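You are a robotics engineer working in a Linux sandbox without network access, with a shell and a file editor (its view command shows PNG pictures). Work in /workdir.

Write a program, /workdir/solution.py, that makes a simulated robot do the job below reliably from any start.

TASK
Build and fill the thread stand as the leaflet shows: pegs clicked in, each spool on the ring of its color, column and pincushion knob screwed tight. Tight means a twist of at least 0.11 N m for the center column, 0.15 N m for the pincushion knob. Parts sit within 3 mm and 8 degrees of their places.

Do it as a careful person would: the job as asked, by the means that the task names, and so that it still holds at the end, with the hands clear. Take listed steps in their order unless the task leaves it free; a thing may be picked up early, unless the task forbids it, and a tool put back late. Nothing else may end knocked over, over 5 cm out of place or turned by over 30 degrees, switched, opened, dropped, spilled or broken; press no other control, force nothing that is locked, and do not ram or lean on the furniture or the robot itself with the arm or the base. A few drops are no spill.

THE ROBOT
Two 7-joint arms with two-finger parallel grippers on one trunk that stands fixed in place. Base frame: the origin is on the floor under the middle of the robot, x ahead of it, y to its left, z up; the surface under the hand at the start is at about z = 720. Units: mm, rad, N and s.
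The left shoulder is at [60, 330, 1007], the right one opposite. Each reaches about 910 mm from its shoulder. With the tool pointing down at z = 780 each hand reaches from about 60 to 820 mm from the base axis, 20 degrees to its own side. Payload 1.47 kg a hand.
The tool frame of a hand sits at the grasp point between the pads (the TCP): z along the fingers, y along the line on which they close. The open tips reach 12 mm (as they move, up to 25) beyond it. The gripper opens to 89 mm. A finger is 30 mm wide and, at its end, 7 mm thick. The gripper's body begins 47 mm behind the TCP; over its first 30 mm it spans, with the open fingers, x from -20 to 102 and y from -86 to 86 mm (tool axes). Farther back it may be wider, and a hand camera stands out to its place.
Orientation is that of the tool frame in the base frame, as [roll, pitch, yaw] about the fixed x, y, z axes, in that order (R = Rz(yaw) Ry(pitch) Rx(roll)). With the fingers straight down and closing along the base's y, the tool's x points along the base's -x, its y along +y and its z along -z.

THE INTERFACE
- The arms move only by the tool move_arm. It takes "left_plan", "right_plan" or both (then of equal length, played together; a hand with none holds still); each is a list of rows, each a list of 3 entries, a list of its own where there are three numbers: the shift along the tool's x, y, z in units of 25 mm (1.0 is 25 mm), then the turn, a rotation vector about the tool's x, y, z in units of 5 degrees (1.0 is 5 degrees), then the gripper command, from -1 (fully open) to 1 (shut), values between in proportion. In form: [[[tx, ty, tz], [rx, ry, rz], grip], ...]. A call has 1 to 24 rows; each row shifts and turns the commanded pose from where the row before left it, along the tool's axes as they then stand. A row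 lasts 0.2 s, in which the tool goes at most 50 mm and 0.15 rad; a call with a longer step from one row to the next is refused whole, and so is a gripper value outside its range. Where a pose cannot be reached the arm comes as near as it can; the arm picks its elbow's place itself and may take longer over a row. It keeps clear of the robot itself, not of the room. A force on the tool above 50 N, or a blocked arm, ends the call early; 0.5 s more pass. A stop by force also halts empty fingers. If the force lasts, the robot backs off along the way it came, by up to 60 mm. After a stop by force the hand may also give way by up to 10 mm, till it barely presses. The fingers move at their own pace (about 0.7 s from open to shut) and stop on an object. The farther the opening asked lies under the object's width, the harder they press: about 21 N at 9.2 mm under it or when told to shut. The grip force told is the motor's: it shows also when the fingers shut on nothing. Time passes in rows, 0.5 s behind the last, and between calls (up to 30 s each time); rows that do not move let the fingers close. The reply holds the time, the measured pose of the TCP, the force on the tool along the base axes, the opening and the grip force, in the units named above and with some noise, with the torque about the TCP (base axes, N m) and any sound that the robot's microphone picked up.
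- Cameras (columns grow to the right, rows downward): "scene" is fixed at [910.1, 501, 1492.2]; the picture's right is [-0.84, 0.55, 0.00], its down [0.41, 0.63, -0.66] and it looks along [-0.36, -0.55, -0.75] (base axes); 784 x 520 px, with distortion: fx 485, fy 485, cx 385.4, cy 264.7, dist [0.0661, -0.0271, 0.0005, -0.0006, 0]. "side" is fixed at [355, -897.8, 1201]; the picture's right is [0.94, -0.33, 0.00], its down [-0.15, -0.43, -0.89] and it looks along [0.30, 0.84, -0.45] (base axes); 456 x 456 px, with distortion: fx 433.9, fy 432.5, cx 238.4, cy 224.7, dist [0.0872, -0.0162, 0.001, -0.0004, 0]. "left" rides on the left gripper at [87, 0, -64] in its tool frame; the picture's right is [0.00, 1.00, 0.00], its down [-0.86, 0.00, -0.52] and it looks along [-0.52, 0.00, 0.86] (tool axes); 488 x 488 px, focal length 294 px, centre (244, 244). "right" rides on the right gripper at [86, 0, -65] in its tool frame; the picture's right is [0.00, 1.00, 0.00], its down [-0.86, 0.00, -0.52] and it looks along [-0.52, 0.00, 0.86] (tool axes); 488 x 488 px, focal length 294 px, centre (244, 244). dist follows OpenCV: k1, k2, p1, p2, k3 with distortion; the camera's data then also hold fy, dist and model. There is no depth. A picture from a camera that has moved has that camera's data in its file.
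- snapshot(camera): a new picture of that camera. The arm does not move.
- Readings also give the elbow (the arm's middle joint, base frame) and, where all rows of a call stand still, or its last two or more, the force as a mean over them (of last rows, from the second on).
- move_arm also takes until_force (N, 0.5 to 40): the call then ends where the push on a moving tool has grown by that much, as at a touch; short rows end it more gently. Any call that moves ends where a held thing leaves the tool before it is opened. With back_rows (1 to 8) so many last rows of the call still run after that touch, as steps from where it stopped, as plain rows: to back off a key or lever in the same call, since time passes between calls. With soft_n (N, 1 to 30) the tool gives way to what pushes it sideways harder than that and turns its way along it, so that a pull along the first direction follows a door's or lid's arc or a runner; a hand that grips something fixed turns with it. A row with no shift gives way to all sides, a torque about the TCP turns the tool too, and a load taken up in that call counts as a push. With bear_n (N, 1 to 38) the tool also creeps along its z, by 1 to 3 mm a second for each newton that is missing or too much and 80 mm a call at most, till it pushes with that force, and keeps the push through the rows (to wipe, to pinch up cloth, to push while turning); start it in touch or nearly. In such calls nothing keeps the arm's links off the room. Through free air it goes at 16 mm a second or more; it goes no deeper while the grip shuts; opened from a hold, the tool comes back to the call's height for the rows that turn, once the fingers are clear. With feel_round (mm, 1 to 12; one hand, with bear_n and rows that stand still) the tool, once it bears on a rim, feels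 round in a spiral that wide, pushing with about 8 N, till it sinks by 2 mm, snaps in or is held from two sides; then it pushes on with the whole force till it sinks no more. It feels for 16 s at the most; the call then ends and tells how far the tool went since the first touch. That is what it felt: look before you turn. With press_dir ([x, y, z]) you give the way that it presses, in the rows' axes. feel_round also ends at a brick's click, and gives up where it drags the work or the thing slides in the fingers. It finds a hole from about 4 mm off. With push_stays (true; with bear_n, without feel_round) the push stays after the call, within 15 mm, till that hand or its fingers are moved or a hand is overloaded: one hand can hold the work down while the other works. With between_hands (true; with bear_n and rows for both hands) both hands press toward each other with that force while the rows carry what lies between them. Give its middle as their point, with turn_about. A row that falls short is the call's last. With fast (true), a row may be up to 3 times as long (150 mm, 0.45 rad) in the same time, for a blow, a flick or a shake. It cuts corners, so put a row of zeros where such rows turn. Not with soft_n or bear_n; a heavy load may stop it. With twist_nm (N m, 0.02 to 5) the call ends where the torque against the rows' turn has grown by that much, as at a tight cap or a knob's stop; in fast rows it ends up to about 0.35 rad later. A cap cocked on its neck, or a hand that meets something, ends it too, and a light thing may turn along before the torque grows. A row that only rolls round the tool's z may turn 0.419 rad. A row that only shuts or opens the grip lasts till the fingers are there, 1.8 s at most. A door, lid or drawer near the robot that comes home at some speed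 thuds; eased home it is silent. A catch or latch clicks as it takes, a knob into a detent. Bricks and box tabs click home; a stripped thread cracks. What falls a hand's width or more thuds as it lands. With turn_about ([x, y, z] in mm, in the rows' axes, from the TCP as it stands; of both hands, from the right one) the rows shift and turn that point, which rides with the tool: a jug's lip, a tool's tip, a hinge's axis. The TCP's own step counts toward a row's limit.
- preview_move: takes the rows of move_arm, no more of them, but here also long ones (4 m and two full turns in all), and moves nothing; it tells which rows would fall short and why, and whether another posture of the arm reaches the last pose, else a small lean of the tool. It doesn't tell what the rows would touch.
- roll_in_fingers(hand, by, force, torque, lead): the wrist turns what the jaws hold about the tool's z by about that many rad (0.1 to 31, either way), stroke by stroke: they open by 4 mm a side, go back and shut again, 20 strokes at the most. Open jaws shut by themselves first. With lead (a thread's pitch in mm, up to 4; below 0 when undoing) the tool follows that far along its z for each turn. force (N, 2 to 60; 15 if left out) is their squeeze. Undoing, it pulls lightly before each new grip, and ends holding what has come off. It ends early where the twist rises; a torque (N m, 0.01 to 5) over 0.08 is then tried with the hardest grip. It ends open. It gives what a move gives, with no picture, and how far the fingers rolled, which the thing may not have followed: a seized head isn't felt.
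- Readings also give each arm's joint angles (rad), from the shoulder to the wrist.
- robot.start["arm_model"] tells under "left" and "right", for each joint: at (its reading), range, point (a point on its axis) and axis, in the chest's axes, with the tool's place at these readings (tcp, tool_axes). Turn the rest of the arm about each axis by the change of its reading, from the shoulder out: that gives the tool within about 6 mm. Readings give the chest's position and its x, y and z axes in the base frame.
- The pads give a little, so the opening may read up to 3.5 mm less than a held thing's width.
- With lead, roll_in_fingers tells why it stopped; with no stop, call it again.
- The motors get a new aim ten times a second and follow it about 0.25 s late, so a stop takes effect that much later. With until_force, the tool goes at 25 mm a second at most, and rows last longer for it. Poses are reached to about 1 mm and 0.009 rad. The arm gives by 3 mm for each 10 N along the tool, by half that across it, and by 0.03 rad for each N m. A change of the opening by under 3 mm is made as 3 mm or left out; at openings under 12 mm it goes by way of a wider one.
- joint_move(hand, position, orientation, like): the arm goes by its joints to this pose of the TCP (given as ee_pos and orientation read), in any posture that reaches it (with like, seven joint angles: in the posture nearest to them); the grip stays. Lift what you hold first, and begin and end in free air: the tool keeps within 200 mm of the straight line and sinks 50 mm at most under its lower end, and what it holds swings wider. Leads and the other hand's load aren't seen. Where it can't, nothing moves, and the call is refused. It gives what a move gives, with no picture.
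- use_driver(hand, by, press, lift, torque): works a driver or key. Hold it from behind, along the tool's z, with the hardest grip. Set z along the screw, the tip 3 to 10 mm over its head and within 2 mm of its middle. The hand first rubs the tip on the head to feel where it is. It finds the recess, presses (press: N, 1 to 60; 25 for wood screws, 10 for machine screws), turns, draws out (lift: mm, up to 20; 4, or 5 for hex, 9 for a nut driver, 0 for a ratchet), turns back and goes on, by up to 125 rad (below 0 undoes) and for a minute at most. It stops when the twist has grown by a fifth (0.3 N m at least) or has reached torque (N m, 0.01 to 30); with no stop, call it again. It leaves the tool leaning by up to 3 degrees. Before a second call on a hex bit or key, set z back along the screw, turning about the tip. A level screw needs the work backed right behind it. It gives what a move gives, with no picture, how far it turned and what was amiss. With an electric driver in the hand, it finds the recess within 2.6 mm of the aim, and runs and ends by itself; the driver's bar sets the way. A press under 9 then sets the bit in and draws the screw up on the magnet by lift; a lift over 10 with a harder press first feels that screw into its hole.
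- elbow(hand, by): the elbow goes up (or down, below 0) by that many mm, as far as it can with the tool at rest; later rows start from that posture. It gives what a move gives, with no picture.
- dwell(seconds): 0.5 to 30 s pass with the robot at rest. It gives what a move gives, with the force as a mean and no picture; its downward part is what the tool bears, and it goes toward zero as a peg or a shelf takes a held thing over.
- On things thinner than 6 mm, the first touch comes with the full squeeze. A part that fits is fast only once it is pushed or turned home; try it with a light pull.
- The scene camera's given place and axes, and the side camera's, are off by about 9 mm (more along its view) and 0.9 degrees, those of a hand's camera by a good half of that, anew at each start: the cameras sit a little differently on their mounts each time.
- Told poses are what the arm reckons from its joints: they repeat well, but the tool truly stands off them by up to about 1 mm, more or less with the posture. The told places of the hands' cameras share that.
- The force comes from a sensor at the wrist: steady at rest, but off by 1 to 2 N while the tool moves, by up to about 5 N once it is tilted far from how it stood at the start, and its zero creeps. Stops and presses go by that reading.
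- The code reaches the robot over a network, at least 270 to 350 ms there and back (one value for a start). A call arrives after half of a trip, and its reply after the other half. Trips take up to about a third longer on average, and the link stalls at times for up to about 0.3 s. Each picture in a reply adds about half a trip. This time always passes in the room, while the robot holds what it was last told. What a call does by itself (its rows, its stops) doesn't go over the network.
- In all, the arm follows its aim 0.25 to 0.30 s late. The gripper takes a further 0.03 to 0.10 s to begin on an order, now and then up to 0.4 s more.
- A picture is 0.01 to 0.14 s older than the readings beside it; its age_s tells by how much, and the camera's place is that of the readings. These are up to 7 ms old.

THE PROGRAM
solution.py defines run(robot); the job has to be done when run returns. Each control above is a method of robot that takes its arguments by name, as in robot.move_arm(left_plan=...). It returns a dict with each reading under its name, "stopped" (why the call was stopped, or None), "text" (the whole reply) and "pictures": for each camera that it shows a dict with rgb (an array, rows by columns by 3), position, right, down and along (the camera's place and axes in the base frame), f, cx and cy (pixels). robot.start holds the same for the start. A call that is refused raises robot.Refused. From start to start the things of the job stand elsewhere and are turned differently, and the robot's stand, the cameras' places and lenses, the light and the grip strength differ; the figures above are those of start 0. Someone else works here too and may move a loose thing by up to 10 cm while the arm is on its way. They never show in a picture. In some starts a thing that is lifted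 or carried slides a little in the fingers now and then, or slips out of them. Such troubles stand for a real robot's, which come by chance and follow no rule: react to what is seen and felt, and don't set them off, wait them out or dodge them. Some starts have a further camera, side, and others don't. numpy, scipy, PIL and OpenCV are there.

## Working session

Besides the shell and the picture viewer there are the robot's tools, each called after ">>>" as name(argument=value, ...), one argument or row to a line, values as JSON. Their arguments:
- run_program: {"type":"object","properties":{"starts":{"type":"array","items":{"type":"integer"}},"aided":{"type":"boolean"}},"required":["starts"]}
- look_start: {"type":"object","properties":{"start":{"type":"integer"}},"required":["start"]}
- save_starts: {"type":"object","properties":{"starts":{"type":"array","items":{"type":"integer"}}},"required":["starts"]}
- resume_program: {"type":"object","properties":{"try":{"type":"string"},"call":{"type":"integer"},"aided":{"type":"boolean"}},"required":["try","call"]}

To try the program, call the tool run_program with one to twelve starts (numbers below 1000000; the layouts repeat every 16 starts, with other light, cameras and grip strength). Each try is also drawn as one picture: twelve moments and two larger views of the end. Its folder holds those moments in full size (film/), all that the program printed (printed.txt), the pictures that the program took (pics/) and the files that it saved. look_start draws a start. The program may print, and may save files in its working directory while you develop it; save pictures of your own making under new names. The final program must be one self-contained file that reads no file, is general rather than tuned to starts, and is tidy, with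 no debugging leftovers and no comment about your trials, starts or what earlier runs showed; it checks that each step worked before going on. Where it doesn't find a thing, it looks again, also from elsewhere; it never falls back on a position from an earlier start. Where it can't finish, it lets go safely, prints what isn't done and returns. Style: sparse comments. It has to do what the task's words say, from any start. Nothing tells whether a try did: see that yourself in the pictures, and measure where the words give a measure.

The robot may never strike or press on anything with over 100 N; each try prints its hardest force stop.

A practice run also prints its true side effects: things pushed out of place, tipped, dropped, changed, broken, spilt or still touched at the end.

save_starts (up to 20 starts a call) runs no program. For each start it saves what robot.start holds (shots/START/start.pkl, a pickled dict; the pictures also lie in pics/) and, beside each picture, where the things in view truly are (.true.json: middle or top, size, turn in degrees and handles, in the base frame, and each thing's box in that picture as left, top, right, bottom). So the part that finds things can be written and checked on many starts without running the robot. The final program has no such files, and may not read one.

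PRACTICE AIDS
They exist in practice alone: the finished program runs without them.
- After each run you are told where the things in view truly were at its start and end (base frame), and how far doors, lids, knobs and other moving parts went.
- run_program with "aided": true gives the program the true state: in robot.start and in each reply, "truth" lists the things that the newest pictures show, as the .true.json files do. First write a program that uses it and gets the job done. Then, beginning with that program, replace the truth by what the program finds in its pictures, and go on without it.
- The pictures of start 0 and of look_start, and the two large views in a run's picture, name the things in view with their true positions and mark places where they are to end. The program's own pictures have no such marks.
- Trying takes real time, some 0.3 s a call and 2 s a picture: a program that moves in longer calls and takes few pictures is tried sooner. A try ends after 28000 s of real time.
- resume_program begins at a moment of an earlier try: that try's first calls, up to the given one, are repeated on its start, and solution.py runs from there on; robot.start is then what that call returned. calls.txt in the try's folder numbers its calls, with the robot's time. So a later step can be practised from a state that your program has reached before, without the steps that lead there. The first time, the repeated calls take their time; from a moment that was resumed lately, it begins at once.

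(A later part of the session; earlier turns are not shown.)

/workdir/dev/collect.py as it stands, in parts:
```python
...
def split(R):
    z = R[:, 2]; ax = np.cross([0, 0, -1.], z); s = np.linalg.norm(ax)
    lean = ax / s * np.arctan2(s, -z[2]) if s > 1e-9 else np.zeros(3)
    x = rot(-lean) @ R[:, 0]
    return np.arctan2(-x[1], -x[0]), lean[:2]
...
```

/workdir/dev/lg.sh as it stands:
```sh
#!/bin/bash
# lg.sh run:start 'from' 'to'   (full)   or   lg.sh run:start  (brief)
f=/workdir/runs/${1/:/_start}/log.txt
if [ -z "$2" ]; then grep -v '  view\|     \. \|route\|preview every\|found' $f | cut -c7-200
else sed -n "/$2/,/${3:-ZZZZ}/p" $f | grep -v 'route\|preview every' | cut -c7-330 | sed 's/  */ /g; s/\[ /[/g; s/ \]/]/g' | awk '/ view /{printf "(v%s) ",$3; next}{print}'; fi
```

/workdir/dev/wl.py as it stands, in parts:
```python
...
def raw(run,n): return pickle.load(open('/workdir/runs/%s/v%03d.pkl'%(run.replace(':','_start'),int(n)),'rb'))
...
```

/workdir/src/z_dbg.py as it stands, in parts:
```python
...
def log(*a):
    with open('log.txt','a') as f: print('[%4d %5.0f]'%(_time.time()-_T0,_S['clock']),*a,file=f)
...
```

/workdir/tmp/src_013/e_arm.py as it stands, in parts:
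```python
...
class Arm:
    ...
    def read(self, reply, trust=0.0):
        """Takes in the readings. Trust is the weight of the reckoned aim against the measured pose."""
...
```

```bash
cd /workdir; for s in 49 53 54 55 56 57 58 60 62 66; do echo "== $s"; grep -h "FAULT drop peg\|found peg\|TROUBLE" runs/013_start$s/log.txt | sed -n '1,14p' | cut -c7-100; done
```

```text
== 49
  364] FAULT drop peg [698.6, 15.7, 859.0]
  377] found peg [615.9 -22.1 743.7] 90 0.64
  511] FAULT drop peg [590.9, -91.6, 831.3]
  522] found peg [ 570.6 -122.5  728. ] 90 0.88
  848] TROUBLE it failed too often
  921] FAULT drop peg [575.5, -152.0, 902.1]
  935] found peg [ 594.1 -139.1  728.2] 90 0.84
 1279] TROUBLE it failed too often
 1653] TROUBLE it failed too often
== 53
== 54
  319] FAULT drop peg [595.9, 10.6, 946.3]
  331] found peg [567.6  31.8 728. ] 90 0.88
  533] FAULT drop peg [618.6, -176.5, 835.9]
  545] found peg [ 614.1 -167.5  729.8] 90 0.58
  915] TROUBLE it failed too often
 1049] FAULT drop peg [514.7, -7.4, 757.4]
 1061] found peg [500.6 -21.7 728. ] 90 0.88
 1215] TROUBLE it failed too often
== 55
  330] FAULT drop peg [737.1, 68.5, 861.2]
  344] found peg [703.9  65.3 744.8] 90 0.58
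  518] FAULT drop peg [658.3, -96.2, 837.0]
  529] found peg [646.2 -83.9 728.7] 90 0.84
  907] TROUBLE it failed too often
 1232] TROUBLE it failed too often
 1647] TROUBLE there is no way to take the knob
== 56
  632] FAULT drop peg [540.4, -155.1, 946.4]
  644] found peg [ 579.9 -162.1  728.6] 90 0.74
  876] found peg [589.3  14.7 740.1] 78 0.61
 1120] TROUBLE no peg is to be found
 1457] found peg [441.8 -98.9 722.5] 90 0.53
== 57
  382] FAULT drop peg [624.5, 15.3, 837.4]
  408] found peg [439.8 168.6 721.8] 90 0.51
  464] found peg [611.8  35.5 773.5] 0 0.36
  503] found peg [610.7  35.7 773.6] 0 0.31
  540] found peg [610.7  35.3 773.8] 0 0.35
  570] found peg [610.6  35.6 773.6] 0 0.35
  620] found peg [610.9  35.9 773.5] 0 0.34
  669] found peg [610.7  35.7 773.5] 0 0.33
  800] FAULT drop peg [641.3, 52.5, 883.2]
  813] found peg [544.6  92.3 728. ] 90 0.83
 1101] TROUBLE it failed too often
 1207] FAULT drop peg [603.0, -106.7, 866.4]
 1219] found peg [ 544.7 -143.1  728.2] 90 0.87
 1509] TROUBLE it failed too often
== 58
  333] FAULT drop peg [657.3, 17.0, 866.5]
  346] found peg [622.5  14.  774.4] 0 0.35
  366] found peg [622.4  14.9 774. ] 0 0.35
  384] found peg [622.   16.2 774.3] 0 0.38
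  517] FAULT drop peg [575.1, 187.4, 901.6]
  530] found peg [577.1 180.1 728.9] 90 0.85
  801] TROUBLE it failed too often
  818] FAULT drop peg [600.7, -114.7, 836.8]
  831] found peg [ 586.7 -128.8  758.5] 0 0.57
== 60
  389] FAULT drop peg [698.8, 15.0, 859.5]
  402] found peg [680.3   6.8 744.5] 90 0.59
  551] FAULT drop peg [592.5, 14.7, 823.1]
  690] TROUBLE there is no way to take the peg
  690] TROUBLE there is no way to take the peg
  736] found peg [776.3 246.8 722.5] 90 0.53
  906] TROUBLE no yellow spool is to be found
 1200] TROUBLE no purple spool is to be found
== 62
  305] FAULT drop peg [642.8, -43.4, 947.1]
  316] found peg [588.8   2.9 743.2] 67 0.59
  411] FAULT drop peg [579.0, -12.6, 837.8]
  423] found peg [526.9  20.  728.5] 90 0.83
  697] TROUBLE it failed too often
  981] TROUBLE it failed too often
  997] FAULT drop peg [636.0, -134.1, 837.2]
 1009] found peg [ 620.2 -149.8  758.1] 0 0.5
 1074] FAULT drop peg [596.9, -98.8, 902.5]
 1086] found peg [ 578.3 -148.4  729. ] 93 0.61
 1310] TROUBLE it failed too often
 1562] TROUBLE it failed too often
== 66
  361] FAULT drop peg [566.1, 58.8, 947.3]
  372] found peg [575.9 100.6 729.1] 90 0.59
  499] FAULT drop peg [664.5, -33.7, 866.8]
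  510] found peg [672.7  43.3 728.7] 90 0.87
  999] TROUBLE it failed too often
```

```bash
cd /workdir; for s in 49 54 55 56 57 58 60 62 66; do echo "== $s"; dev/lg.sh 013:$s | grep "FAULT drop peg\|plan peg.*pitch -\?[3-9][0-9]\|preview" | awk '{k=$5" "$6" "$7" "$8" "$9; if(k!=p) print; p=k}' | cut -c1-170 | head -12; done
```

```text
== 49
  364] FAULT drop peg [698.6, 15.7, 859.0]
  511] FAULT drop peg [590.9, -91.6, 831.3]
  540] plan peg left  pitch -90 w 7 depth 1.1 open 16 [ 576.7 -102.3  751.9    1.2   -0.    -0.1] [514.5 -75.8 751.6   1.   -0.   -0. ]
  562] plan peg left  pitch 90 w 7 depth 2.2 open 21 [ 493.4 -111.4  750.5    1.    -0.    -0. ] [504.   45.  750.5   1.6   0.    0. ]
  921] FAULT drop peg [575.5, -152.0, 902.1]
  953] plan peg left  pitch -90 w 7 depth 1.1 open 21 [ 604.6 -120.8  752.2    1.    -0.    -0.1] [522.2 -83.5 751.6   0.5   0.    0. ]
  969] plan peg left  pitch 90 w 7 depth 2.2 open 21 [504.4  45.  750.5   1.6   0.    0. ] [504.   45.  750.5   1.6   0.    0. ]
== 54
  319] FAULT drop peg [595.9, 10.6, 946.3]
  349] plan peg left  pitch -90 w 7 depth 1.1 open 16 [563.8  52.5 752.    1.7   0.   -0.1] [514.5  14.2 752.1   1.   -0.   -0. ]
  533] FAULT drop peg [618.6, -176.5, 835.9]
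  545] plan peg right  pitch 85 w 7 depth 2.2 open 21 [ 603.2 -187.7  752.7   -5.2    0.1   -0. ] [527.6  90.3 780.6  -3.3  -0.3  -1.5]
  626] plan peg right  pitch -90 w 7 depth 1.1 open 21 [ 600.7 -191.5  754.4   -2.     0.3   -0.1] [504.  -45.  752.1  -1.6   0.    0. ]
 1049] FAULT drop peg [514.7, -7.4, 757.4]
 1061] plan peg left  pitch -90 w 7 depth 2.2 open 21 [511.5  -3.7 750.9   1.   -0.    0. ] [514.5  -5.8 750.9   1.   -0.   -0. ]
== 55
  330] FAULT drop peg [737.1, 68.5, 861.2]
  518] FAULT drop peg [658.3, -96.2, 837.0]
  529] plan peg right  pitch -90 w 7 depth 1.1 open 16 [ 638.9 -103.6  752.7   -1.9   -0.    -0. ] [ 693.  -166.   752.8   -1.6    0.     0. ]
  606] plan peg right  pitch 90 w 7 depth 1.1 open 16 [ 638.6 -103.2  752.7   -5.    -0.    -0. ] [ 714.  -145.   752.8   -3.1   -0.     0. ]
  907] plan peg right  pitch -90 w 7 depth 2.2 open 21 [ 671.6 -145.8  751.7   -3.1    0.    -0. ] [563.5 -63.2 751.7  -1.    0.   -0. ]
== 56
  632] FAULT drop peg [540.4, -155.1, 946.4]
  656] plan peg right  pitch -90 w 7 depth 1.1 open 13 [ 601.  -161.2  752.6   -0.    -0.1    0. ] [526.    3.  752.5  -0.    0.   -0. ]
  684] plan peg left  pitch 78 w 7 depth 1.1 open 21 [479.2   2.6 752.   -0.    0.   -0.2] [535.1 -48.2 783.8   2.3  -1.   -0.9]
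  923] plan peg right  pitch -36 w 7 depth 0.0 open 13 [569.6 -20.4 752.   -2.1   1.   -0.5] [538.9 -56.7 799.2  -0.7  -0.4  -0.5]
== 57
  382] FAULT drop peg [624.5, 15.3, 837.4]
  408] plan peg left  pitch 90 w 7 depth 1.1 open 13 [418.9 165.7 745.7   0.1   0.1   0. ] [503.   44.  752.1   1.6   0.    0. ]
  800] FAULT drop peg [641.3, 52.5, 883.2]
  826] plan peg right  pitch -90 w 7 depth 1.1 open 16 [538.1  72.2 752.   -2.    0.    0.1] [503.   44.  752.1  -1.6   0.    0. ]
 1207] FAULT drop peg [603.0, -106.7, 866.4]
 1219] plan peg right  pitch 90 w 7 depth 1.1 open 21 [ 528.3 -129.9  752.2   -0.6   -0.1    0. ] [ 701.2 -164.5  752.1   -2.6    0.     0. ]
 1250] plan peg right  pitch -90 w 7 depth 2.2 open 21 [504.   44.1 751.   -1.6   0.    0. ] [503.   44.  751.   -1.6   0.    0. ]
== 58
  333] FAULT drop peg [657.3, 17.0, 866.5]
  517] FAULT drop peg [575.1, 187.4, 901.6]
  530] plan peg left  pitch 90 w 7 depth 1.1 open 16 [587.3 161.7 752.9   2.2   0.   -0.1] [503.   44.  753.    1.6   0.    0. ]
  818] FAULT drop peg [600.7, -114.7, 836.8]
== 60
  389] FAULT drop peg [698.8, 15.0, 859.5]
  402] plan peg left  pitch 90 w 7 depth 1.1 open 16 [701.4   6.8 768.5   3.1  -0.1   0. ] [503.6   1.9 752.5   1.6   0.    0. ]
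  551] FAULT drop peg [592.5, 14.7, 823.1]
== 62
  305] FAULT drop peg [642.8, -43.4, 947.1]
  316] plan peg right  pitch -45 w 7 depth 0.0 open 21 [596.2 -25.3 774.4  -1.2   0.4   0. ] [535.2  95.  796.9  -0.5  -0.4  -0.7]
  328] plan peg right  pitch -36 w 7 depth 1.1 open 21 [593.7 -22.3 775.2  -1.    0.5  -0. ] [538.4  93.2 798.5  -0.5  -0.3  -0.5]
  411] FAULT drop peg [579.0, -12.6, 837.8]
  438] plan peg left  pitch 90 w 7 depth 1.1 open 21 [515.6   2.4 752.5   1.   -0.   -0. ] [505.  -44.  752.7   1.6   0.    0. ]
  997] FAULT drop peg [636.0, -134.1, 837.2]
 1074] FAULT drop peg [596.9, -98.8, 902.5]
 1086] plan peg right  pitch 85 w 7 depth 2.2 open 21 [ 574.6 -169.9  752.9   -4.9    0.     0. ] [ 551.  -286.5  781.    -1.6    1.5    0. ]
 1102] plan peg right  pitch -90 w 7 depth 1.1 open 21 [ 573.6 -174.4  755.4   -1.8    0.2   -0. ] [ 705.  -224.   752.7   -1.6    0.     0. ]
 1123] plan peg left  pitch 78 w 7 depth 2.2 open 21 [ 575.9 -132.   767.2    4.4    0.1   -0.3] [565.  103.3 783.8   0.9  -1.    0.9]
 1142] plan peg right  pitch 90 w 7 depth 1.1 open 21 [ 578.6 -135.   765.    -1.8    0.2   -0.2] [ 643.2 -212.5  752.7   -2.6    0.     0. ]
== 66
  361] FAULT drop peg [566.1, 58.8, 947.3]
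  385] plan peg left  pitch -90 w 7 depth 2.2 open 21 [594.4 110.4 752.    0.5   0.   -0. ] [524.5  16.6 751.8  -0.    0.   -0. ]
  405] plan peg left  pitch 85 w 7 depth 1.1 open 21 [480.7  16.8 752.8  -0.    0.   -0.1] [526.7  90.4 781.5   3.   -0.3  -1.5]
  486] preview left hand would fall short: row 3, 4, 5 (row 3: the arm is stretched; short by 30.0 mm and 0.436 rad; another posture of the arm reaches the last pose)
  499] FAULT drop peg [664.5, -33.7, 866.8]
  526] plan peg left  pitch -90 w 7 depth 1.1 open 21 [660.3  60.2 752.7   2.2  -0.    0. ] [514.   34.8 752.9   1.   -0.   -0. ]
  526] preview left hand would fall short: row 1, 2, 3 (row 1: joint 6 at its end (1 is at the shoulder); short by 156.0 mm and 0.07 rad; another posture of the arm reach
  526] preview left hand would fall short: row 3, 4, 5 (row 3: joint 6 at its end (1 is at the shoulder); short by 20.0 mm and 0.209 rad; another posture of the arm reach
  583] plan peg left  pitch -90 w 7 depth 1.1 open 21 [660.3  60.2 752.7   2.2  -0.    0. ] [514.   34.8 752.9   1.   -0.   -0. ]
  583] preview left hand would fall short: row 1, 2, 3 (row 1: joint 6 at its end (1 is at the shoulder); short by 156.0 mm and 0.07 rad; another posture of the arm reach
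  728] plan peg left  pitch -90 w 7 depth 1.1 open 21 [660.3  60.2 752.7   2.2  -0.    0. ] [514.   34.8 752.9   1.   -0.   -0. ]
  728] preview left hand would fall short: row 1, 2, 3 (row 1: joint 6 at its end (1 is at the shoulder); short by 156.0 mm and 0.07 rad; another posture of the arm reach
```

```bash
cd /workdir; dev/lg.sh 013:55 | sed -n '/pincushion/,$p' | cut -c1-200; grep -n "view" runs/013_start55/log.txt | tail -5; cat dev/vlib.py
```

```text
 1603] ===== pincushion knob
 1603] rss 219 fault at 79
 1603] plan knob right  pitch 90 w 42.6 depth 10.0 open 56.6 [ 846.2 -260.2  752.3   -3.3   -0.1   -0.4] [569.3  77.1 758.5  -3.7  -0.2  -0.4]
 1609] measure knob [ 851.4 -260.8  738.9] moved [ 1.  -0.1 -0. ] tilt 64.2 0.58 0.58
 1611] measure knob [ 851.5 -260.8  738.7] moved [ 0.   0.  -0.1] tilt 64.2 0.6 0.58
 1618] gripped 41.2 [ 0.6  0.2 13.9]
 1619] FAULT drop knob [848.5, -261.0, 890.7]
 1622] SETBACK the right arm didn't get there: injected
 1647] measure knob [ 961.5 -273.8  738.9] moved [-4.3 -0.4 -0.2] tilt 0.0 0.55 0.58
 1647] SETBACK the knob couldn't be gripped where it was
 1647] TROUBLE there is no way to take the knob
1568:[3719  1630]   view 192 right
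1571:[3725  1634]   view 193 right
1574:[3732  1640]   view 194 right
1578:[3741  1645]   view 195 right
1581:[3744  1647]   view 196 right
import sys, pickle, glob, os, time
import numpy as np
for f in sorted(glob.glob('/workdir/src/[a-d]_*.py')): exec(compile(open(f).read(),f,'exec'))
np.set_printoptions(suppress=True,linewidth=200)
MODELS={'peg':PEG,'column':COLUMN,'tier':TIER,'bobbin':BOBBIN,'knob':KNOB,**{c+' spool':m for c,m in SPOOLS.items()}}
def rundir(r): return glob.glob('/workdir/runs/%s'%r.replace(':','_start').zfill(0))[0] if '/' not in r else r
def loadv(run,n):
    d=pickle.load(open('%s/v%03d.pkl'%(rundir(run),int(n)),'rb')); d['rgb']=cv2.imdecode(d['jpg'],1)
    v=View(d,d['width'],d['mount'],d['white']); v.d=d; v.things=[]; v.held=None; v.n=n
    w=d.get('world')
    if w:
        v.things=[(BASE,Pose(*w['base']))]
        for name,p,seat,held in w['parts']:
            if held: v.held=(MODELS[name],v.tool@Pose(*w['hold']))
            elif p: v.things.append((MODELS[name],Pose(*p)))
    return v
def crop(v,c,half,size=420,things=None,text='',dots=True):
    u=v.project(c); s=half*294/np.linalg.norm(v.camera.p-c); k=size/2/s
    im=cv2.warpAffine(v.rgb[...,::-1].copy(),np.array([[k,0,size/2-u[0]*k],[0,k,size/2-u[1]*k]]),(size,size),flags=cv2.INTER_CUBIC)
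    im=(255*(im/255.)**0.75).astype(np.uint8)
    for m,pose in (things if things is not None else v.things+([v.held] if v.held else [])) if dots else []:
        if v.camera.local(pose.p)[2]<20: continue
        for p in (v.project(v.outline(m,pose)[0])-u)*k+size/2: cv2.circle(im,tuple(np.round(p).astype(int).tolist()),1,(0,255,0) if m.color!='green' else (255,0,255),-1)
    cv2.putText(im,text,(3,12),0,.45,(0,255,255),1)
    return im
def sheet(ims,out,cols=3):
    ims=list(ims)
    while len(ims)%cols: ims.append(ims[0]*0)
    cv2.imwrite(out,np.vstack([np.hstack(ims[i:i+cols]) for i in range(0,len(ims),cols)]))
if __name__=='__main__':
    # vlib.py run:start n[:half[:plain]] ...   half=0 whole picture
    run=sys.argv[1]; ims=[]
    for a in sys.argv[2:]:
        if '_' in a or a.count(':') and len(a.split(':')[0])==3 and a[0]=='0': run=a; continue
        a=a.split(':'); v=loadv(run,a[0]); half=float(a[1]) if len(a)>1 else 0
        if half: c=v.held[1](v.held[0].middle*0.5) if v.held else v.tool([0,0,50])
        else: c=v.camera([0,0,100]); half=83
        ims.append(crop(v,c,half,text=run+' '+a[0],dots=len(a)<3))
    sheet(ims,'/workdir/tmp/v.png',min(3,len(ims)))
```

```bash
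cd /workdir; dev/lg.sh 013:56 'peg at green' 'yellow spool' | grep -v "^ *[0-9]*\] \. \|doubt" | cut -c1-220 | head -60
```

```text
 619] ===== peg at green
 619] rss 219 fault at 79
 619] plan peg left final pitch 0 w 7 depth 9.0 open 21 [550.1 -166. 794.8 1. 0. 0.] [698.7 51.9 799.1 2.1 0. -0.]
(v57)  623] measure peg [550.4 -166.9 757.8] moved [0.3 -0.9 0.1] tilt 0.2 0.73 0.8
(v58)  625] measure peg [550.4 -166.9 758.] moved [-0. 0. 0.3] tilt 0.2 0.79 0.58
 631] gripped 6.9 [0.4 -0.4 15.9]
 632] FAULT drop peg [540.4, -155.1, 946.4]
 635] SETBACK the left arm didn't get there: injected
(v59)  644] . l [533.4 -175.1 870.3] [0.44 0.11 -0.23] F [-0.5 -0.2 0.] T 0.01 w 88.8 0.0 q [-0. -1.7]
 644] found peg [579.9 -162.1 728.6] 90 0.74
 656] plan peg right pitch -90 w 7 depth 1.1 open 13 [601. -161.2 752.6 -0. -0.1 0.] [526. 3. 752.5 -0. 0. -0.]
 660] measure peg [580.3 -164.1 728.5] moved [0.4 -2. -0.] tilt 90.0 0.69 0.69
(v62)  663] measure peg [580.2 -164.2 728.7] moved [-0.1 -0.1 0.1] tilt 89.8 0.46 0.47
 668] gripped 6.9 [0.1 -0.7 24.]
(v63)  674] . r [525.7 3.1 758.5] [-0. 0. -0.01] F [0. 0.2 1.1] T 0.0 w 6.9 26.5 q [1. -1.9]
 676] set down [0.2 -0.4 -0.]
 684] plan peg left pitch 78 w 7 depth 1.1 open 21 [479.2 2.6 752. -0. 0. -0.2] [535.1 -48.2 783.8 2.3 -1. -0.9]
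 690] measure peg [504.6 2.4 728.5] moved [-0.6 -0.3 -0.] tilt 90.0 0.79 0.79
 692] measure peg [504.6 2.5 728.7] moved [0. 0.1 0.2] tilt 89.9 0.83 0.8
 697] gripped 6.9 [-0. 0.2 24.]
(v66)  709] . l [535.6 -48.8 805.5] [2.27 -1.04 -0.88] F [-0.1 -0.6 0.2] T 0.07 w 6.9 26.4 q [0.8 -0.8]
 710] probe [-0.7 0.2] 1.2 0.5
 715] probe [0.6 -0.] -16.1 0.6
 715] set down [0.6 -0. 0.1]
 718] plan peg left final pitch 0 w 7 depth 9.0 open 21 [550.8 -66.3 795. 1.4 0. 0.] [698.7 51.9 799.1 2.1 0. -0.]
(v67)  724] measure peg [550.3 -66.9 757.9] moved [-0.5 -0.6 0.1] tilt 0.3 0.76 0.82
(v68)  726] measure peg [550.2 -66.9 757.8] moved [-0.1 -0. -0.2] tilt 0.3 0.79 0.57
 732] gripped 6.9 [-0.3 0.4 15.9]
 736] SETBACK the left arm didn't get there: stopped in row 7 (left hand): the held thing left the tool; the commanded pose is now the measured one
(v69)  746] . l [595.6 -15.5 870.] [1.77 0.24 0.05] F [-0.4 0. -0.1] T -0.02 w 88.8 0.1 q [0.1 -0.7]
(v71)  760] . l [565. -14.3 918.6] [0.55 0.13 -0.21] F [-0.3 0. -0.1] T 0.0 w 88.8 0.0 q [0.4 -1.7]
(v73)  792] . r [690.4 -340.2 950.6] [-1.72 0. 0.] F [0. -0.1 0.8] T -0.01 w 88.8 0.0 q [2.2 -1.7]
(v74)  795] . r [684.9 -52.6 950.1] [-1.28 -0. 0.] F [0.1 0.2 0.8] T 0.0 w 88.8 0.1 q [2.4 -1.6]
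(v75)  798] . r [500.2 -49.9 950.3] [-1.14 -0. -0.] F [0.1 0. 1.1] T 0.0 w 88.8 0.1 q [2.2 -1.6]
(v76)  802] . r [500.7 -560.2 919.6] [-1.98 0. 0.] F [0.1 0.2 0.7] T -0.01 w 88.8 0.0 q [1.9 -1.9]
(v77)  807] . l [689.8 339.5 950.1] [1.71 -0. 0.] F [-0.6 -0.4 -0.2] T 0.01 w 88.8 0.0 q [0.1 -1.4]
(v78)  810] . l [684.1 51.9 949.7] [1.28 -0. 0.] F [-0.4 -0.2 -0.3] T 0.01 w 88.8 0.1 q [0.2 -1.4]
(v79)  813] . l [500.5 50.4 949.5] [1.13 0. -0.] F [-0.3 -0.4 -0.3] T 0.0 w 88.8 0.0 q [0.3 -1.4]
(v81)  849] . r [661.1 -399.8 984.] [-0.46 -0.07 -0.13] F [0. -0.2 0.7] T 0.0 w 88.8 0.1 q [2.1 -3.1]
(v82)  853] . r [660.9 -110.6 984.9] [0. -0. -0.15] F [0. 0.2 0.6] T -0.02 w 88.8 0.0 q [2.3 -3.]
(v83)  856] . r [471.3 -110.5 985.4] [0.14 -0. -0.] F [-0.3 0.6 0.5] T -0.02 w 88.8 0.0 q [2.2 -2.8]
(v84)  862] . r [499.2 -559.8 919.1] [-1.98 0. 0.] F [0. 0.7 0.8] T 0.0 w 88.8 0.1 q [1.9 -1.9]
(v85)  869] . l [659.5 400.9 985.8] [0.47 0.07 -0.14] F [-0.3 -0.3 -0.1] T 0.0 w 88.8 0.1 q [-0. -2.8]
(v86)  872] . l [659.7 110.1 985.7] [-0. 0. -0.15] F [-0.5 -0.3 -0.1] T 0.01 w 88.8 0.0 q [0.1 -2.7]
(v87)  876] . l [471.1 110.1 984.5] [-0.14 0. -0.] F [-0.5 -0.1 -0.3] T 0.01 w 88.8 0.0 q [0.2 -2.8]
 876] found peg [589.3 14.7 740.1] 78 0.61
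 876] plan peg left pitch 78 w 7 depth 3.4 open 21 [571.5 -8.5 755.8 0.9 0.3 -0.2] [536.5 -49.9 783.4 2.3 -1. -0.9]
 911] measure peg [588.7 18.1 743.] moved [-0.5 3.4 2.9] tilt 82.2 0.63 0.63
 911] SETBACK the peg lay otherwise than it had seemed
 918] untangle [-2.498, -0.344, 1.92, 2.009, 0.375, 1.045, -1.916]
 923] plan peg right pitch -36 w 7 depth 0.0 open 13 [569.6 -20.4 752. -2.1 1. -0.5] [538.9 -56.7 799.2 -0.7 -0.4 -0.5]
 928] measure peg [587.1 14.1 744.] moved [-1.7 -4. 1.] tilt 102.8 0.54 0.39
(v91)  936] . r [583.5 36.3 885.8] [-1.36 -0.24 -0.05] F [0. 0. 0.8] T 0.0 w 88.8 0.1 q [-0.1 -1.1]
(v93)  950] . r [604.7 -136.2 877.9] [-1.47 0.5 0.05] F [-0.2 -0.1 0.7] T -0.04 w 88.8 0.1 q [0.1 -1.8]
 950] SETBACK the peg wasn't where it had been seen
(v95)  974] . r [690. -339. 950.6] [-1.71 0. 0.] F [-0.1 -0.2 0.9] T -0.01 w 88.8 0.1 q [-0.1 -1.5]
(v96)  978] . r [684.5 -52.2 949.9] [-1.28 -0. 0.] F [0.3 -0.1 1.1] T -0.01 w 88.8 0.1 q [0. -1.4]
(v97)  981] . r [500. -49.8 950.4] [-1.14 -0. -0.] F [-0.1 0.1 0.9] T 0.01 w 88.8 0.1 q [0.1 -1.4]
(v98)  985] . r [500.1 -560.3 920.7] [-1.98 0. 0.01] F [-0.2 -0.1 0.9] T -0.02 w 88.8 0.2 q [-0.4 -1.7]
(v99)  991] . l [689.7 340.5 949.8] [1.72 0. -0.] F [-0.3 -0.1 -0.2] T 0.0 w 88.8 0.0 q [-0.2 -1.5]
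```

```bash
cd /workdir/dev; python3 vlib.py 013:56 69:0:p 70:0:p 88:0:p 89:0 90:0:p 92:0:p && python3 -c "
from wl import *
for n in (69,88,89,90): print(n,[(t['centre'],t['tilt'],t['yaw']) for t in raw('013:56',n)['truth'] if 'peg' in t['name']] if raw('013:56',n)['truth'] else None)"
```

```text
69 [([697.0, 116.0, 763.0], 0, -104.0), ([591.0, 51.0, 763.0], 1, 159.0), ([642.0, 145.0, 763.0], 1, -28.0), ([646.0, 21.0, 763.0], 0, -163.0)]
88 [([697.0, 116.0, 763.0], 0, -104.0), ([591.0, 51.0, 763.0], 1, 159.0), ([642.0, 145.0, 763.0], 1, -28.0), ([646.0, 21.0, 763.0], 0, -163.0)]
89 [([697.0, 116.0, 763.0], 0, -104.0), ([591.0, 51.0, 763.0], 1, 159.0), ([642.0, 145.0, 763.0], 1, -28.0), ([646.0, 21.0, 763.0], 0, -163.0)]
90 [([697.0, 116.0, 763.0], 0, -104.0), ([591.0, 51.0, 763.0], 1, 159.0), ([642.0, 145.0, 763.0], 1, -28.0), ([646.0, 21.0, 763.0], 0, -163.0)]
```

View /workdir/tmp/v.png

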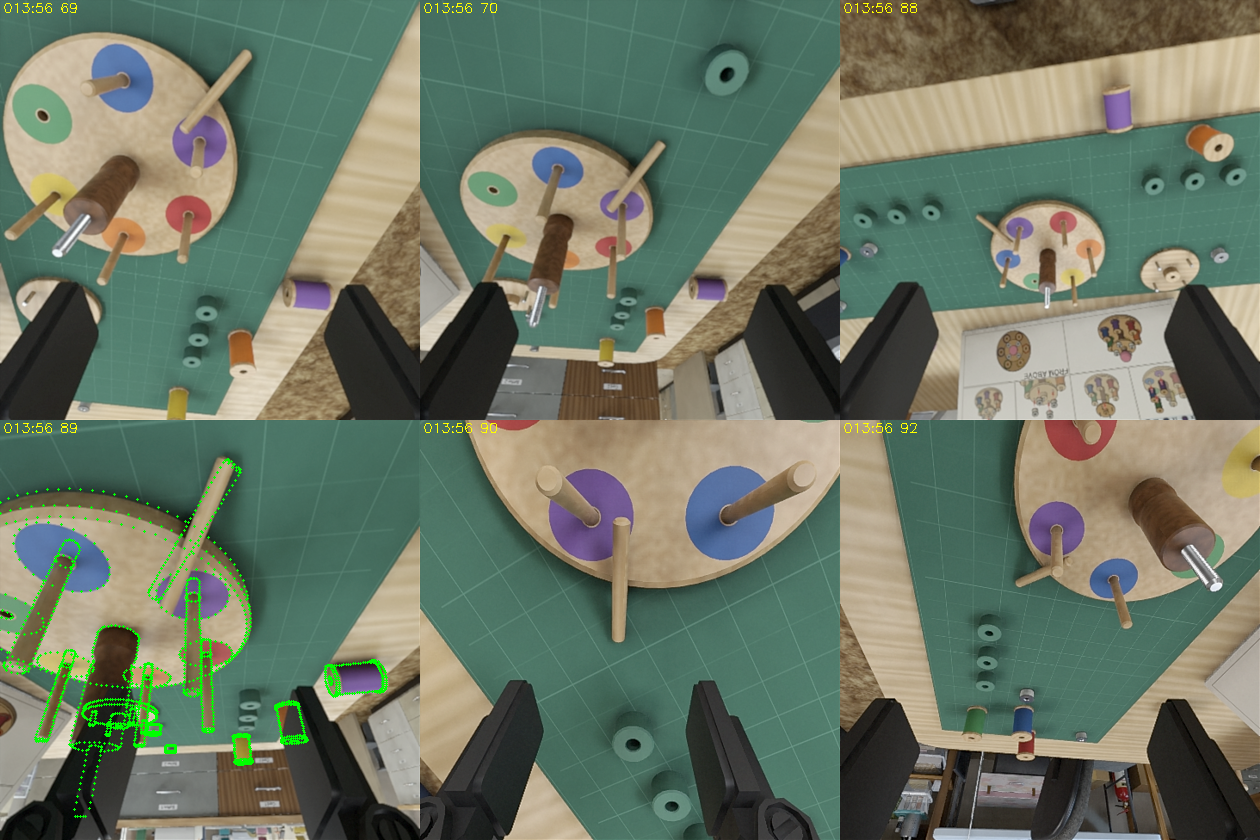

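```bash
cd /workdir; dev/lg.sh 013:60 | sed -n '/peg at yellow/,/peg at purple/p' | grep -v "doubt\|carrier" | cut -c1-200 | head -40; dev/lg.sh 013:54 | sed -n '/peg at yellow/,/peg at orange/p' | grep -v "doubt\|carrier" | cut -c1-200 | head -12;  dev/lg.sh 013:54 | sed -n '/peg at purple/,/peg at blue/p' | grep -v "doubt\|carrier" | cut -c1-200 | head -14
```

```text
  366] ===== peg at yellow
  366] rss 219 fault at 215
  373] plan peg left final pitch 5 w 7 depth 9.0 open 21 [549.  134.4 795.1   1.7  -0.1  -0. ] [697.9  13.4 799.1   3.1   0.   -0.1]
  376] measure peg [549.7 133.3 758. ] moved [0.4 0.3 0.1] tilt 0.1 0.71 0.83
  378] measure peg [549.7 133.3 758. ] moved [ 0.1 -0.  -0. ] tilt 0.2 0.76 0.61
  384] gripped 6.9 [-0.2 -0.1 16.4]
  389] FAULT drop peg [698.8, 15.0, 859.5]
  392] SETBACK the left arm didn't get there: injected
  402] plan peg left  pitch 90 w 7 depth 1.1 open 16 [701.4   6.8 768.5   3.1  -0.1   0. ] [503.6   1.9 752.5   1.6   0.    0. ]
  415] measure peg [679.7   6.2 744.4] moved [-0.6 -0.7 -0.1] tilt 90.0 0.59 0.59
  420] measure peg [679.6   6.2 744.4] moved [-0.1 -0.   0. ] tilt 90.0 0.62 0.6
  424] gripped 0.0 [-0.8 -0.5 27.7]
  428] SETBACK the fingers missed the peg
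  428] plan peg left final pitch 5 w 7 depth 9.0 open 21 [548.9 184.3 795.2   1.7  -0.1  -0. ] [698.1  13.4 799.1   3.1   0.   -0.1]
  435] measure peg [549.9 183.4 758.1] moved [0.8 0.4 0.1] tilt 0.1 0.72 0.62
  437] measure peg [549.9 183.4 758.3] moved [-0.1 -0.   0.1] tilt 0.1 0.77 0.6
  442] gripped 6.9 [ 0.3  0.1 16.7]
  458] probe [-0.3 -0.1] -4.7 4.7
  459] at [-0.1  0.4  8.1] 0.2
  464] pushed [-0.2  0.2  4.3] 10.5 0
  480] pressed -1.1 1
  482] ===== peg at orange
  482] rss 219 fault at None
  482] plan peg left final pitch 0 w 7 depth 9.0 open 21 [549.5 233.3 794.9   1.7   0.    0. ] [645.7  44.5 799.1   4.2   0.   -0. ]
  486] measure peg [549.8 233.5 757.8] moved [0.3 0.2 0.1] tilt 0.1 0.73 0.81
  488] measure peg [549.7 233.4 757.8] moved [-0.1 -0.1  0. ] tilt 0.1 0.79 0.54
  493] gripped 6.9 [ 0.3 -0.5 16.2]
  506] probe [-0.4 -0.3] -4.4 0.3
  506] at [-0.4 -0.3  7.6] 0.3
  510] pushed [-0.4  0.2  4. ] 10.1 0
  526] pressed -0.9 1
  527] ===== peg at red
  527] rss 219 fault at 236
  532] untangle [1.428, -1.087, -1.436, 1.93, -1.072, 1.522, -0.92]
  536] plan peg right final pitch 0 w 7 depth 9.0 open 21 [ 549.2 -166.9  795.1   -1.9   -0.     0. ] [592.1  13.7 799.1  -1.    0.   -0. ]
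  540] measure peg [ 549.6 -166.5  758. ] moved [0.4 0.4 0. ] tilt 0.1 0.76 0.8
  542] measure peg [ 549.6 -166.5  757.7] moved [ 0.   0.  -0.3] tilt 0.1 0.78 0.58
  547] gripped 6.9 [ 0.1  0.1 15.8]
  551] FAULT drop peg [592.5, 14.7, 823.1]
  555] SETBACK the right arm didn't get there: injected
  305] ===== peg at yellow
  305] rss 219 fault at 156
  305] plan peg right final pitch 0 w 7 depth 9.0 open 21 [550.1  86.4 794.7  -1.4   0.    0. ] [701.6 -36.4 798.7  -2.1   0.   -0. ]
  310] measure peg [551.   86.5 757.7] moved [1.  0.1 0.1] tilt 0.1 0.78 0.76
  312] measure peg [550.9  86.5 757.4] moved [-0.2  0.1 -0.3] tilt 0.1 0.77 0.5
  317] gripped 6.8 [ 0.  -0.7 16.9]
  319] FAULT drop peg [595.9, 10.6, 946.3]
  323] SETBACK the right arm didn't get there: injected
  349] plan peg left  pitch -90 w 7 depth 1.1 open 16 [563.8  52.5 752.    1.7   0.   -0.1] [514.5  14.2 752.1   1.   -0.   -0. ]
  352] measure peg [567.7  31.6 728. ] moved [ 0.1 -0.2  0. ] tilt 90.0 0.84 0.84
  355] measure peg [567.6  31.8 728. ] moved [-0.2  0.2 -0. ] tilt 90.0 0.88 0.84
  360] gripped 0.0 [-0.7  0.8 27.8]
  520] ===== peg at purple
  520] rss 219 fault at 130
  520] plan peg right final pitch 0 w 7 depth 9.0 open 21 [ 550.8 -264.1  794.2   -1.9    0.     0. ] [593.6 -97.  798.7  -0.2   0.   -0. ]
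  523] measure peg [ 550.9 -264.1  757.1] moved [0.2 0.  0.1] tilt 0.1 0.76 0.78
  526] measure peg [ 550.9 -264.1  757.4] moved [-0.  -0.   0.4] tilt 0.2 0.78 0.56
  531] gripped 6.8 [ 0.7 -0.1 15.9]
  533] FAULT drop peg [618.6, -176.5, 835.9]
  537] SETBACK the right arm didn't get there: injected
  545] plan peg right  pitch 85 w 7 depth 2.2 open 21 [ 603.2 -187.7  752.7   -5.2    0.1   -0. ] [527.6  90.3 780.6  -3.3  -0.3  -1.5]
  560] measure peg [ 612.9 -166.9  737.7] moved [-1.2  0.5  7.9] tilt 104.8 0.77 0.77
  560] SETBACK the peg lay otherwise than it had seemed
  560] plan peg right  pitch 85 w 7 depth 1.1 open 21 [ 600.1 -192.3  755.    -5.2    0.3   -0.2] [526.5  90.5 780.7  -3.3  -0.3  -1.5]
  564] measure peg [ 612.8 -167.3  738.1] moved [-0.1 -0.3  0.3] tilt 106.9 0.8 0.8
  566] measure peg [ 612.9 -167.2  737.8] moved [ 0.2  0.1 -0.3] tilt 107.4 0.82 0.76
```

```bash
cd /workdir; for s in 49 55 60 57 58 62; do grep -A12 "FAULT drop peg" runs/013_start$s/log.txt | grep "  view" | head -2 | awk -v s=$s '{printf "%s:%s ", s, $(NF-1)}'; done; echo; grep -B40 "TROUBLE there is no way to take the peg" runs/013_start60/log.txt | grep "view" | tail -2;  grep -A32 "FAULT drop peg .592" runs/013_start60/log.txt | grep "view"
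```

```text
49:40 49:41 55:37 55:38 60:43 60:44 57:43 57:44 58:36 58:37 62:35 62:36 
[1749   662]   view 68 right
[1756   664]   view 69 right
[1541   561]   view 58 right
[1545   564]   view 59 right
[1564   575]   view 60 right
[1570   580]   view 61 right
```

```bash
cd /workdir; grep -B7 "gripped 0.0" runs/013_start*/log.txt | grep -v "route\|doubt\|  view" | cut -c15-220 | sed 's/  */ /g' | head -70
```

```text
49/log.txt-[2295 961] . l [ 602.9 -120.8 768.7] [ 0.97 -0.04 -0.05] F [ 0.9 -1. -0.3] T 0.0 w 59.2 0.1 q [-0. -1.5]
49/log.txt-[2296 961] measure peg [ 594.6 -138.9 727.5] moved [ 0.1 0.3 -0.1] tilt 90.0 0.86 0.83
49/log.txt-[2298 963] . l [ 604.5 -120.2 762.1] [ 0.97 -0.04 -0.06] F [ 0.8 -1. -0.5] T 0.01 w 21.2 0.0 q [-0. -1.5]
49/log.txt-[2299 965] . l [ 605.4 -120.6 751.5] [ 0.97 -0.04 -0.06] F [ 0.7 -1. -0.3] T 0.01 w 21.2 0.1 q [-0. -1.5]
49/log.txt-[2302 966] . l [ 606.1 -121.2 755. ] [ 0.97 -0.04 -0.06] F [ 1.1 -0.6 3.7] T 0.01 w 0.0 20.5 q [-0. -1.5]
49/log.txt:[2302 966] gripped 0.0 [ 0.1 1.5 27.4]

54/log.txt-[1043 355] . l [562.3 52.1 769.5] [ 1.66 0. -0.07] F [-0.4 0.2 -0.1] T 0.0 w 59.8 0.1 q [-0.2 -1. ]
54/log.txt-[1045 355] measure peg [567.6 31.8 728. ] moved [-0.2 0.2 -0. ] tilt 90.0 0.88 0.84
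54/log.txt-[1047 357] . l [562.5 52.2 763.1] [ 1.66 0. -0.07] F [-0.4 0.5 -0.1] T -0.01 w 16.3 0.0 q [-0.2 -1. ]
54/log.txt-[1049 359] . l [563.5 52.5 752.8] [ 1.67 0. -0.07] F [-0.2 0.4 0.2] T -0.01 w 16.3 0.1 q [-0.2 -1. ]
54/log.txt-[1052 360] . l [564.4 52.1 755.8] [ 1.67 0. -0.07] F [-0.1 0.4 4. ] T 0.0 w 0.0 19.7 q [-0.2 -1. ]
54/log.txt:[1052 360] gripped 0.0 [-0.7 0.8 27.8]

55/log.txt-[1576 546] . r [ 638.8 -102.2 769. ] [-1.89 -0.01 -0.03] F [-0.1 -0.5 0.2] T -0.01 w 59.6 0.0 q [-0.7 -1.2]
55/log.txt-[1577 546] measure peg [645.9 -83.5 728.7] moved [-0.1 -0. -0.1] tilt 90.0 0.85 0.83
55/log.txt-[1579 548] . r [ 638.7 -103.1 763. ] [-1.89 -0.01 -0.03] F [-0.2 -0.2 -0.3] T -0.01 w 16.0 0.0 q [-0.7 -1.2]
55/log.txt-[1581 550] . r [ 638.2 -103. 753.2] [-1.89 -0.01 -0.03] F [-0.3 -0.1 0.1] T -0.02 w 16.0 0.0 q [-0.6 -1.2]
55/log.txt-[1583 551] . r [ 639. -103.3 756.2] [-1.89 -0.01 -0.04] F [-0.6 -0.6 4.6] T 0.0 w 0.0 19.5 q [-0.6 -1.2]
55/log.txt:[1583 551] gripped 0.0 [-0.1 -0.7 27.5]

57/log.txt-[2824 1242] . r [ 528.5 -128.3 768. ] [-0.6 -0.06 0.04] F [-0.3 0.1 0.3] T 0.02 w 59.9 0.1 q [-0. -2.1]
57/log.txt-[2825 1242] measure peg [ 544.2 -142.5 728. ] moved [-0. -0.1 0.2] tilt 89.9 0.85 0.82
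57/log.txt-[2827 1244] . r [ 528.7 -128.1 762.9] [-0.6 -0.06 0.04] F [-0.1 0.4 0.4] T 0.02 w 20.8 0.0 q [-0. -2.1]
57/log.txt-[2829 1245] . r [ 528.2 -129.7 751.8] [-0.59 -0.06 0.04] F [-0.3 0.4 0.2] T 0.03 w 20.8 0.1 q [-0. -2.1]
57/log.txt-[2832 1247] . r [ 529.1 -128.4 756.1] [-0.6 -0.06 0.03] F [-0.7 0.5 7.1] T 0.03 w 0.0 22.5 q [-0. -2.1] | heard: thud
57/log.txt:[2832 1247] gripped 0.0 [ 0.6 -1.4 28.1]

60/log.txt-[1170 420] . l [701.3 7.5 785.5] [ 3.08 -0.07 0. ] F [0. 0. 0.7] T 0.01 w 60.0 0.0 q [-0.4 0.2]
60/log.txt-[1171 420] measure peg [679.6 6.2 744.4] moved [-0.1 -0. 0. ] tilt 90.0 0.62 0.6
60/log.txt-[1173 422] . l [700.6 7. 779.4] [ 3.09 -0.07 0. ] F [0.1 0.3 0.4] T 0.01 w 15.9 0.0 q [-0.4 0.2]
60/log.txt-[1175 423] . l [700.3 7. 768. ] [ 3.09 -0.07 0. ] F [0. 0. 0.7] T 0.01 w 15.9 0.1 q [-0.4 0.2]
60/log.txt-[1179 424] . l [701.3 6.4 772.1] [ 3.08 -0.07 0. ] F [0.1 0.1 5. ] T 0.0 w 0.0 21.5 q [-0.4 0.2]
60/log.txt:[1179 424] gripped 0.0 [-0.8 -0.5 27.7]
```

```bash
cd /workdir/dev; python3 vlib.py 013:49 40:0:p 013:55 37:0:p 013:60 43:0:p 013:57 43:0:p 013:62 35:0:p 013:60 58:0:p && echo ok
```

```text
ok
```

View /workdir/tmp/v.png

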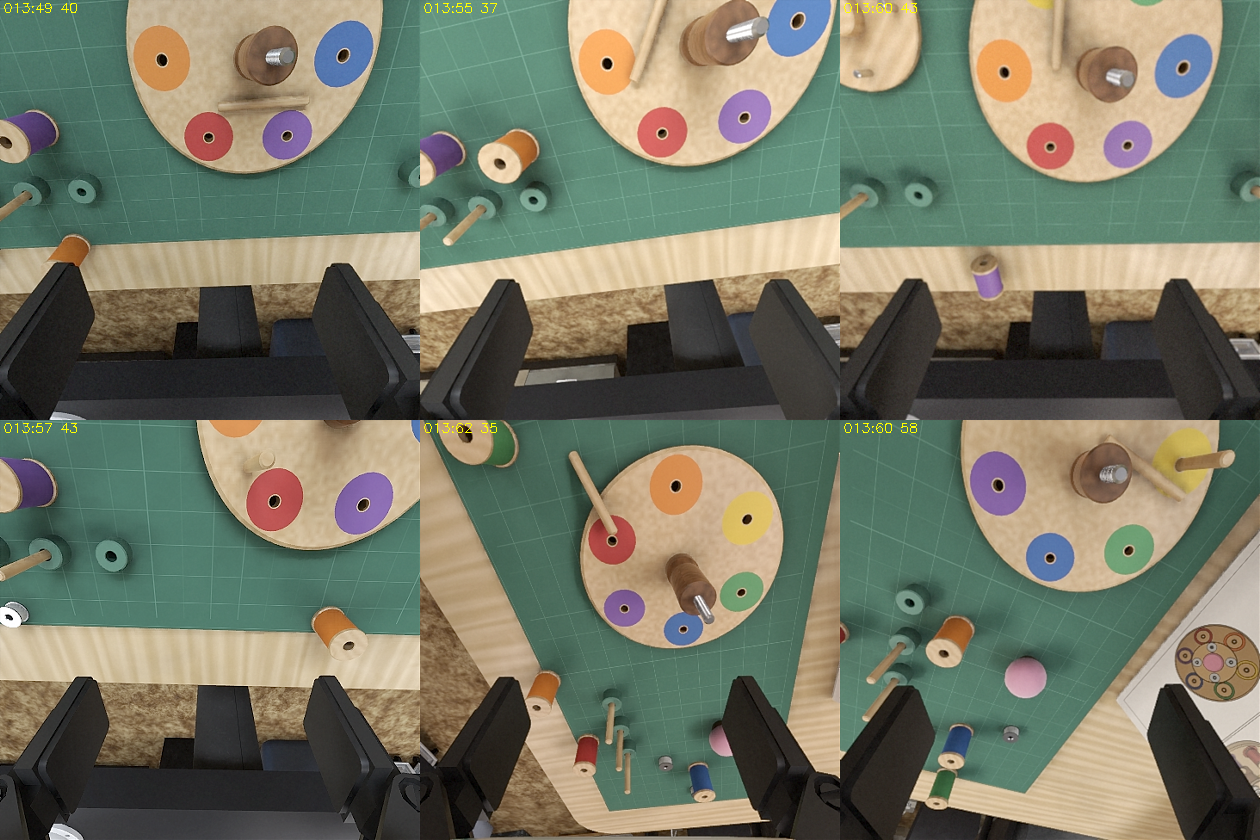

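```bash
cd /workdir; dev/lg.sh 013:57 | sed -n '/peg at yellow/,/peg at orange/p' | grep "measure\|found\|SETB\|plan" | cut -c1-160 | head -14; dev/lg.sh 013:58 | sed -n '/peg at yellow/,/peg at orange/p' | grep "measure\|found\|SETB\|plan" | cut -c1-160 | head -14
cat > dev/pegcases.py <<'EOF'
# peg-drop cases from logs: (run, first view after the drop, tool position at the stop, found)
import re, glob
def cases(runs='013'):
    out=[]
    for f in sorted(glob.glob('/workdir/runs/%s_start*/log.txt'%runs)):
        L=open(f).read().split('\n'); run=f.split('/')[-2].replace('_start',':'); seat=''
        for i,l in enumerate(L):
            if '=====' in l: seat=l
            if 'SETBACK' in l and ('injected' in l or 'left the tool' in l) and 'peg at' in seat:
                vs=[int(x.split()[-2]) for x in L[i:i+40] if '  view' in x][:2]
                fd=next((x for x in L[i:i+40] if 'found peg' in x),'')
                out.append((run,vs,fd[fd.find('found'):]))
    return out
if __name__=='__main__':
    for c in cases(): print(c)
EOF
python3 dev/pegcases.py
```

```text
  370] plan peg left final pitch 0 w 7 depth 9.0 open 21 [549.4 134.6 794.7   1.6   0.    0. ] [698.3  14.8 798.7   3.1   0.   -0. ]
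  374] measure peg [549.6 134.7 757.5] moved [0.2 0.2 0. ] tilt 0.2 0.79 0.79
  376] measure peg [549.5 134.7 757.5] moved [-0.1 -0.  -0. ] tilt 0.2 0.81 0.54
  387] SETBACK the left arm didn't get there: injected
  408] plan peg left  pitch 90 w 7 depth 1.1 open 13 [418.9 165.7 745.7   0.1   0.1   0. ] [503.   44.  752.1   1.6   0.    0. ]
  445] measure peg [432.4 170.1 722. ] moved [-7.4  1.5  0.3] tilt 90.0 0.15 0.3
  464] SETBACK the peg wasn't where it had been seen
  464] plan peg left final pitch 0 w 7 depth 9.0 open 21 [611.8  35.5 810.7   1.6  -0.    0. ] [698.3  14.8 798.7   3.1   0.   -0. ]
  483] measure peg [611.5  36.6 773.5] moved [-0.3  1.1  0. ] tilt 0.1 0.15 0.45
  503] SETBACK the peg wasn't where it had been seen
  503] plan peg left final pitch 0 w 7 depth 9.0 open 21 [610.6  35.8 810.8   1.6  -0.   -0. ] [698.3  14.8 798.7   3.1   0.   -0. ]
  533] measure peg [606.3  32.8 773.6] moved [-4.4 -2.9 -0.1] tilt 0.2 0.09 0.39
  540] SETBACK the peg wasn't where it had been seen
  540] plan peg left final pitch 0 w 7 depth 9.0 open 21 [610.7  35.3 811.    1.6   0.    0. ] [698.3  14.8 798.7   3.1   0.   -0. ]
  315] plan peg left final pitch 0 w 7 depth 9.0 open 21 [548.9 134.5 795.5   1.6   0.    0. ] [698.   15.1 799.6   3.2   0.   -0. ]
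  319] measure peg [549.3 134.6 758.4] moved [0.4 0.1 0.1] tilt 0.0 0.77 0.81
  321] measure peg [549.3 134.6 758.6] moved [-0.  -0.   0.2] tilt 0.1 0.79 0.57
  336] SETBACK the left arm didn't get there: injected
  346] plan peg left final pitch 0 w 7 depth 9.0 open 21 [622.5  14.  811.5   2.3   0.    0. ] [698.3  14.9 799.6   3.2   0.   -0. ]
  358] measure peg [622.9  15.5 774.4] moved [0.4 1.5 0. ] tilt 0.1 0.23 0.53
  366] SETBACK the peg wasn't where it had been seen
  366] plan peg left final pitch 0 w 7 depth 9.0 open 21 [622.5  14.9 811.2   2.3   0.    0. ] [698.3  14.9 799.6   3.2   0.   -0. ]
  376] measure peg [622.7  16.  772.4] moved [ 0.3  1.1 -1.6] tilt 2.8 0.23 0.66
  384] SETBACK the peg wasn't where it had been seen
  384] plan peg left final pitch 0 w 7 depth 9.0 open 21 [622.1  16.1 811.5   2.1   0.    0. ] [698.3  14.9 799.6   3.2   0.   -0. ]
  394] measure peg [622.8  15.1 774.4] moved [ 0.8 -1.1  0.1] tilt 0.2 0.25 0.55
  397] measure peg [622.2  14.5 774.3] moved [-0.6 -0.6 -0.2] tilt 0.3 0.32 0.71
('013:49', [40, 41], 'found peg [615.9 -22.1 743.7] 90 0.64')
('013:49', [52, 53], 'found peg [ 570.6 -122.5  728. ] 90 0.88')
('013:49', [93, 94], 'found peg [ 594.1 -139.1  728.2] 90 0.84')
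('013:54', [35, 36], 'found peg [567.6  31.8 728. ] 90 0.88')
('013:54', [53, 54], 'found peg [ 614.1 -167.5  729.8] 90 0.58')
('013:54', [116, 117], 'found peg [500.6 -21.7 728. ] 90 0.88')
('013:55', [37, 38], 'found peg [703.9  65.3 744.8] 90 0.58')
('013:55', [53, 54], 'found peg [646.2 -83.9 728.7] 90 0.84')
('013:56', [59, 60], 'found peg [ 579.9 -162.1  728.6] 90 0.74')
('013:56', [69, 70], '')
('013:57', [43, 44], 'found peg [439.8 168.6 721.8] 90 0.51')
('013:57', [85, 86], 'found peg [544.6  92.3 728. ] 90 0.83')
('013:57', [130, 131], 'found peg [ 544.7 -143.1  728.2] 90 0.87')
('013:58', [36, 37], 'found peg [622.5  14.  774.4] 0 0.35')
('013:58', [54, 55], 'found peg [577.1 180.1 728.9] 90 0.85')
('013:58', [91, 92], 'found peg [ 586.7 -128.8  758.5] 0 0.57')
('013:60', [43, 44], 'found peg [680.3   6.8 744.5] 90 0.59')
('013:60', [58, 59], '')
('013:62', [35, 36], 'found peg [588.8   2.9 743.2] 67 0.59')
('013:62', [47, 48], 'found peg [526.9  20.  728.5] 90 0.83')
('013:62', [120, 121], 'found peg [ 620.2 -149.8  758.1] 0 0.5')
('013:62', [128, 129], 'found peg [ 578.3 -148.4  729. ] 93 0.61')
('013:66', [42, 43], 'found peg [575.9 100.6 729.1] 90 0.59')
('013:66', [56, 57], 'found peg [672.7  43.3 728.7] 90 0.87')
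```

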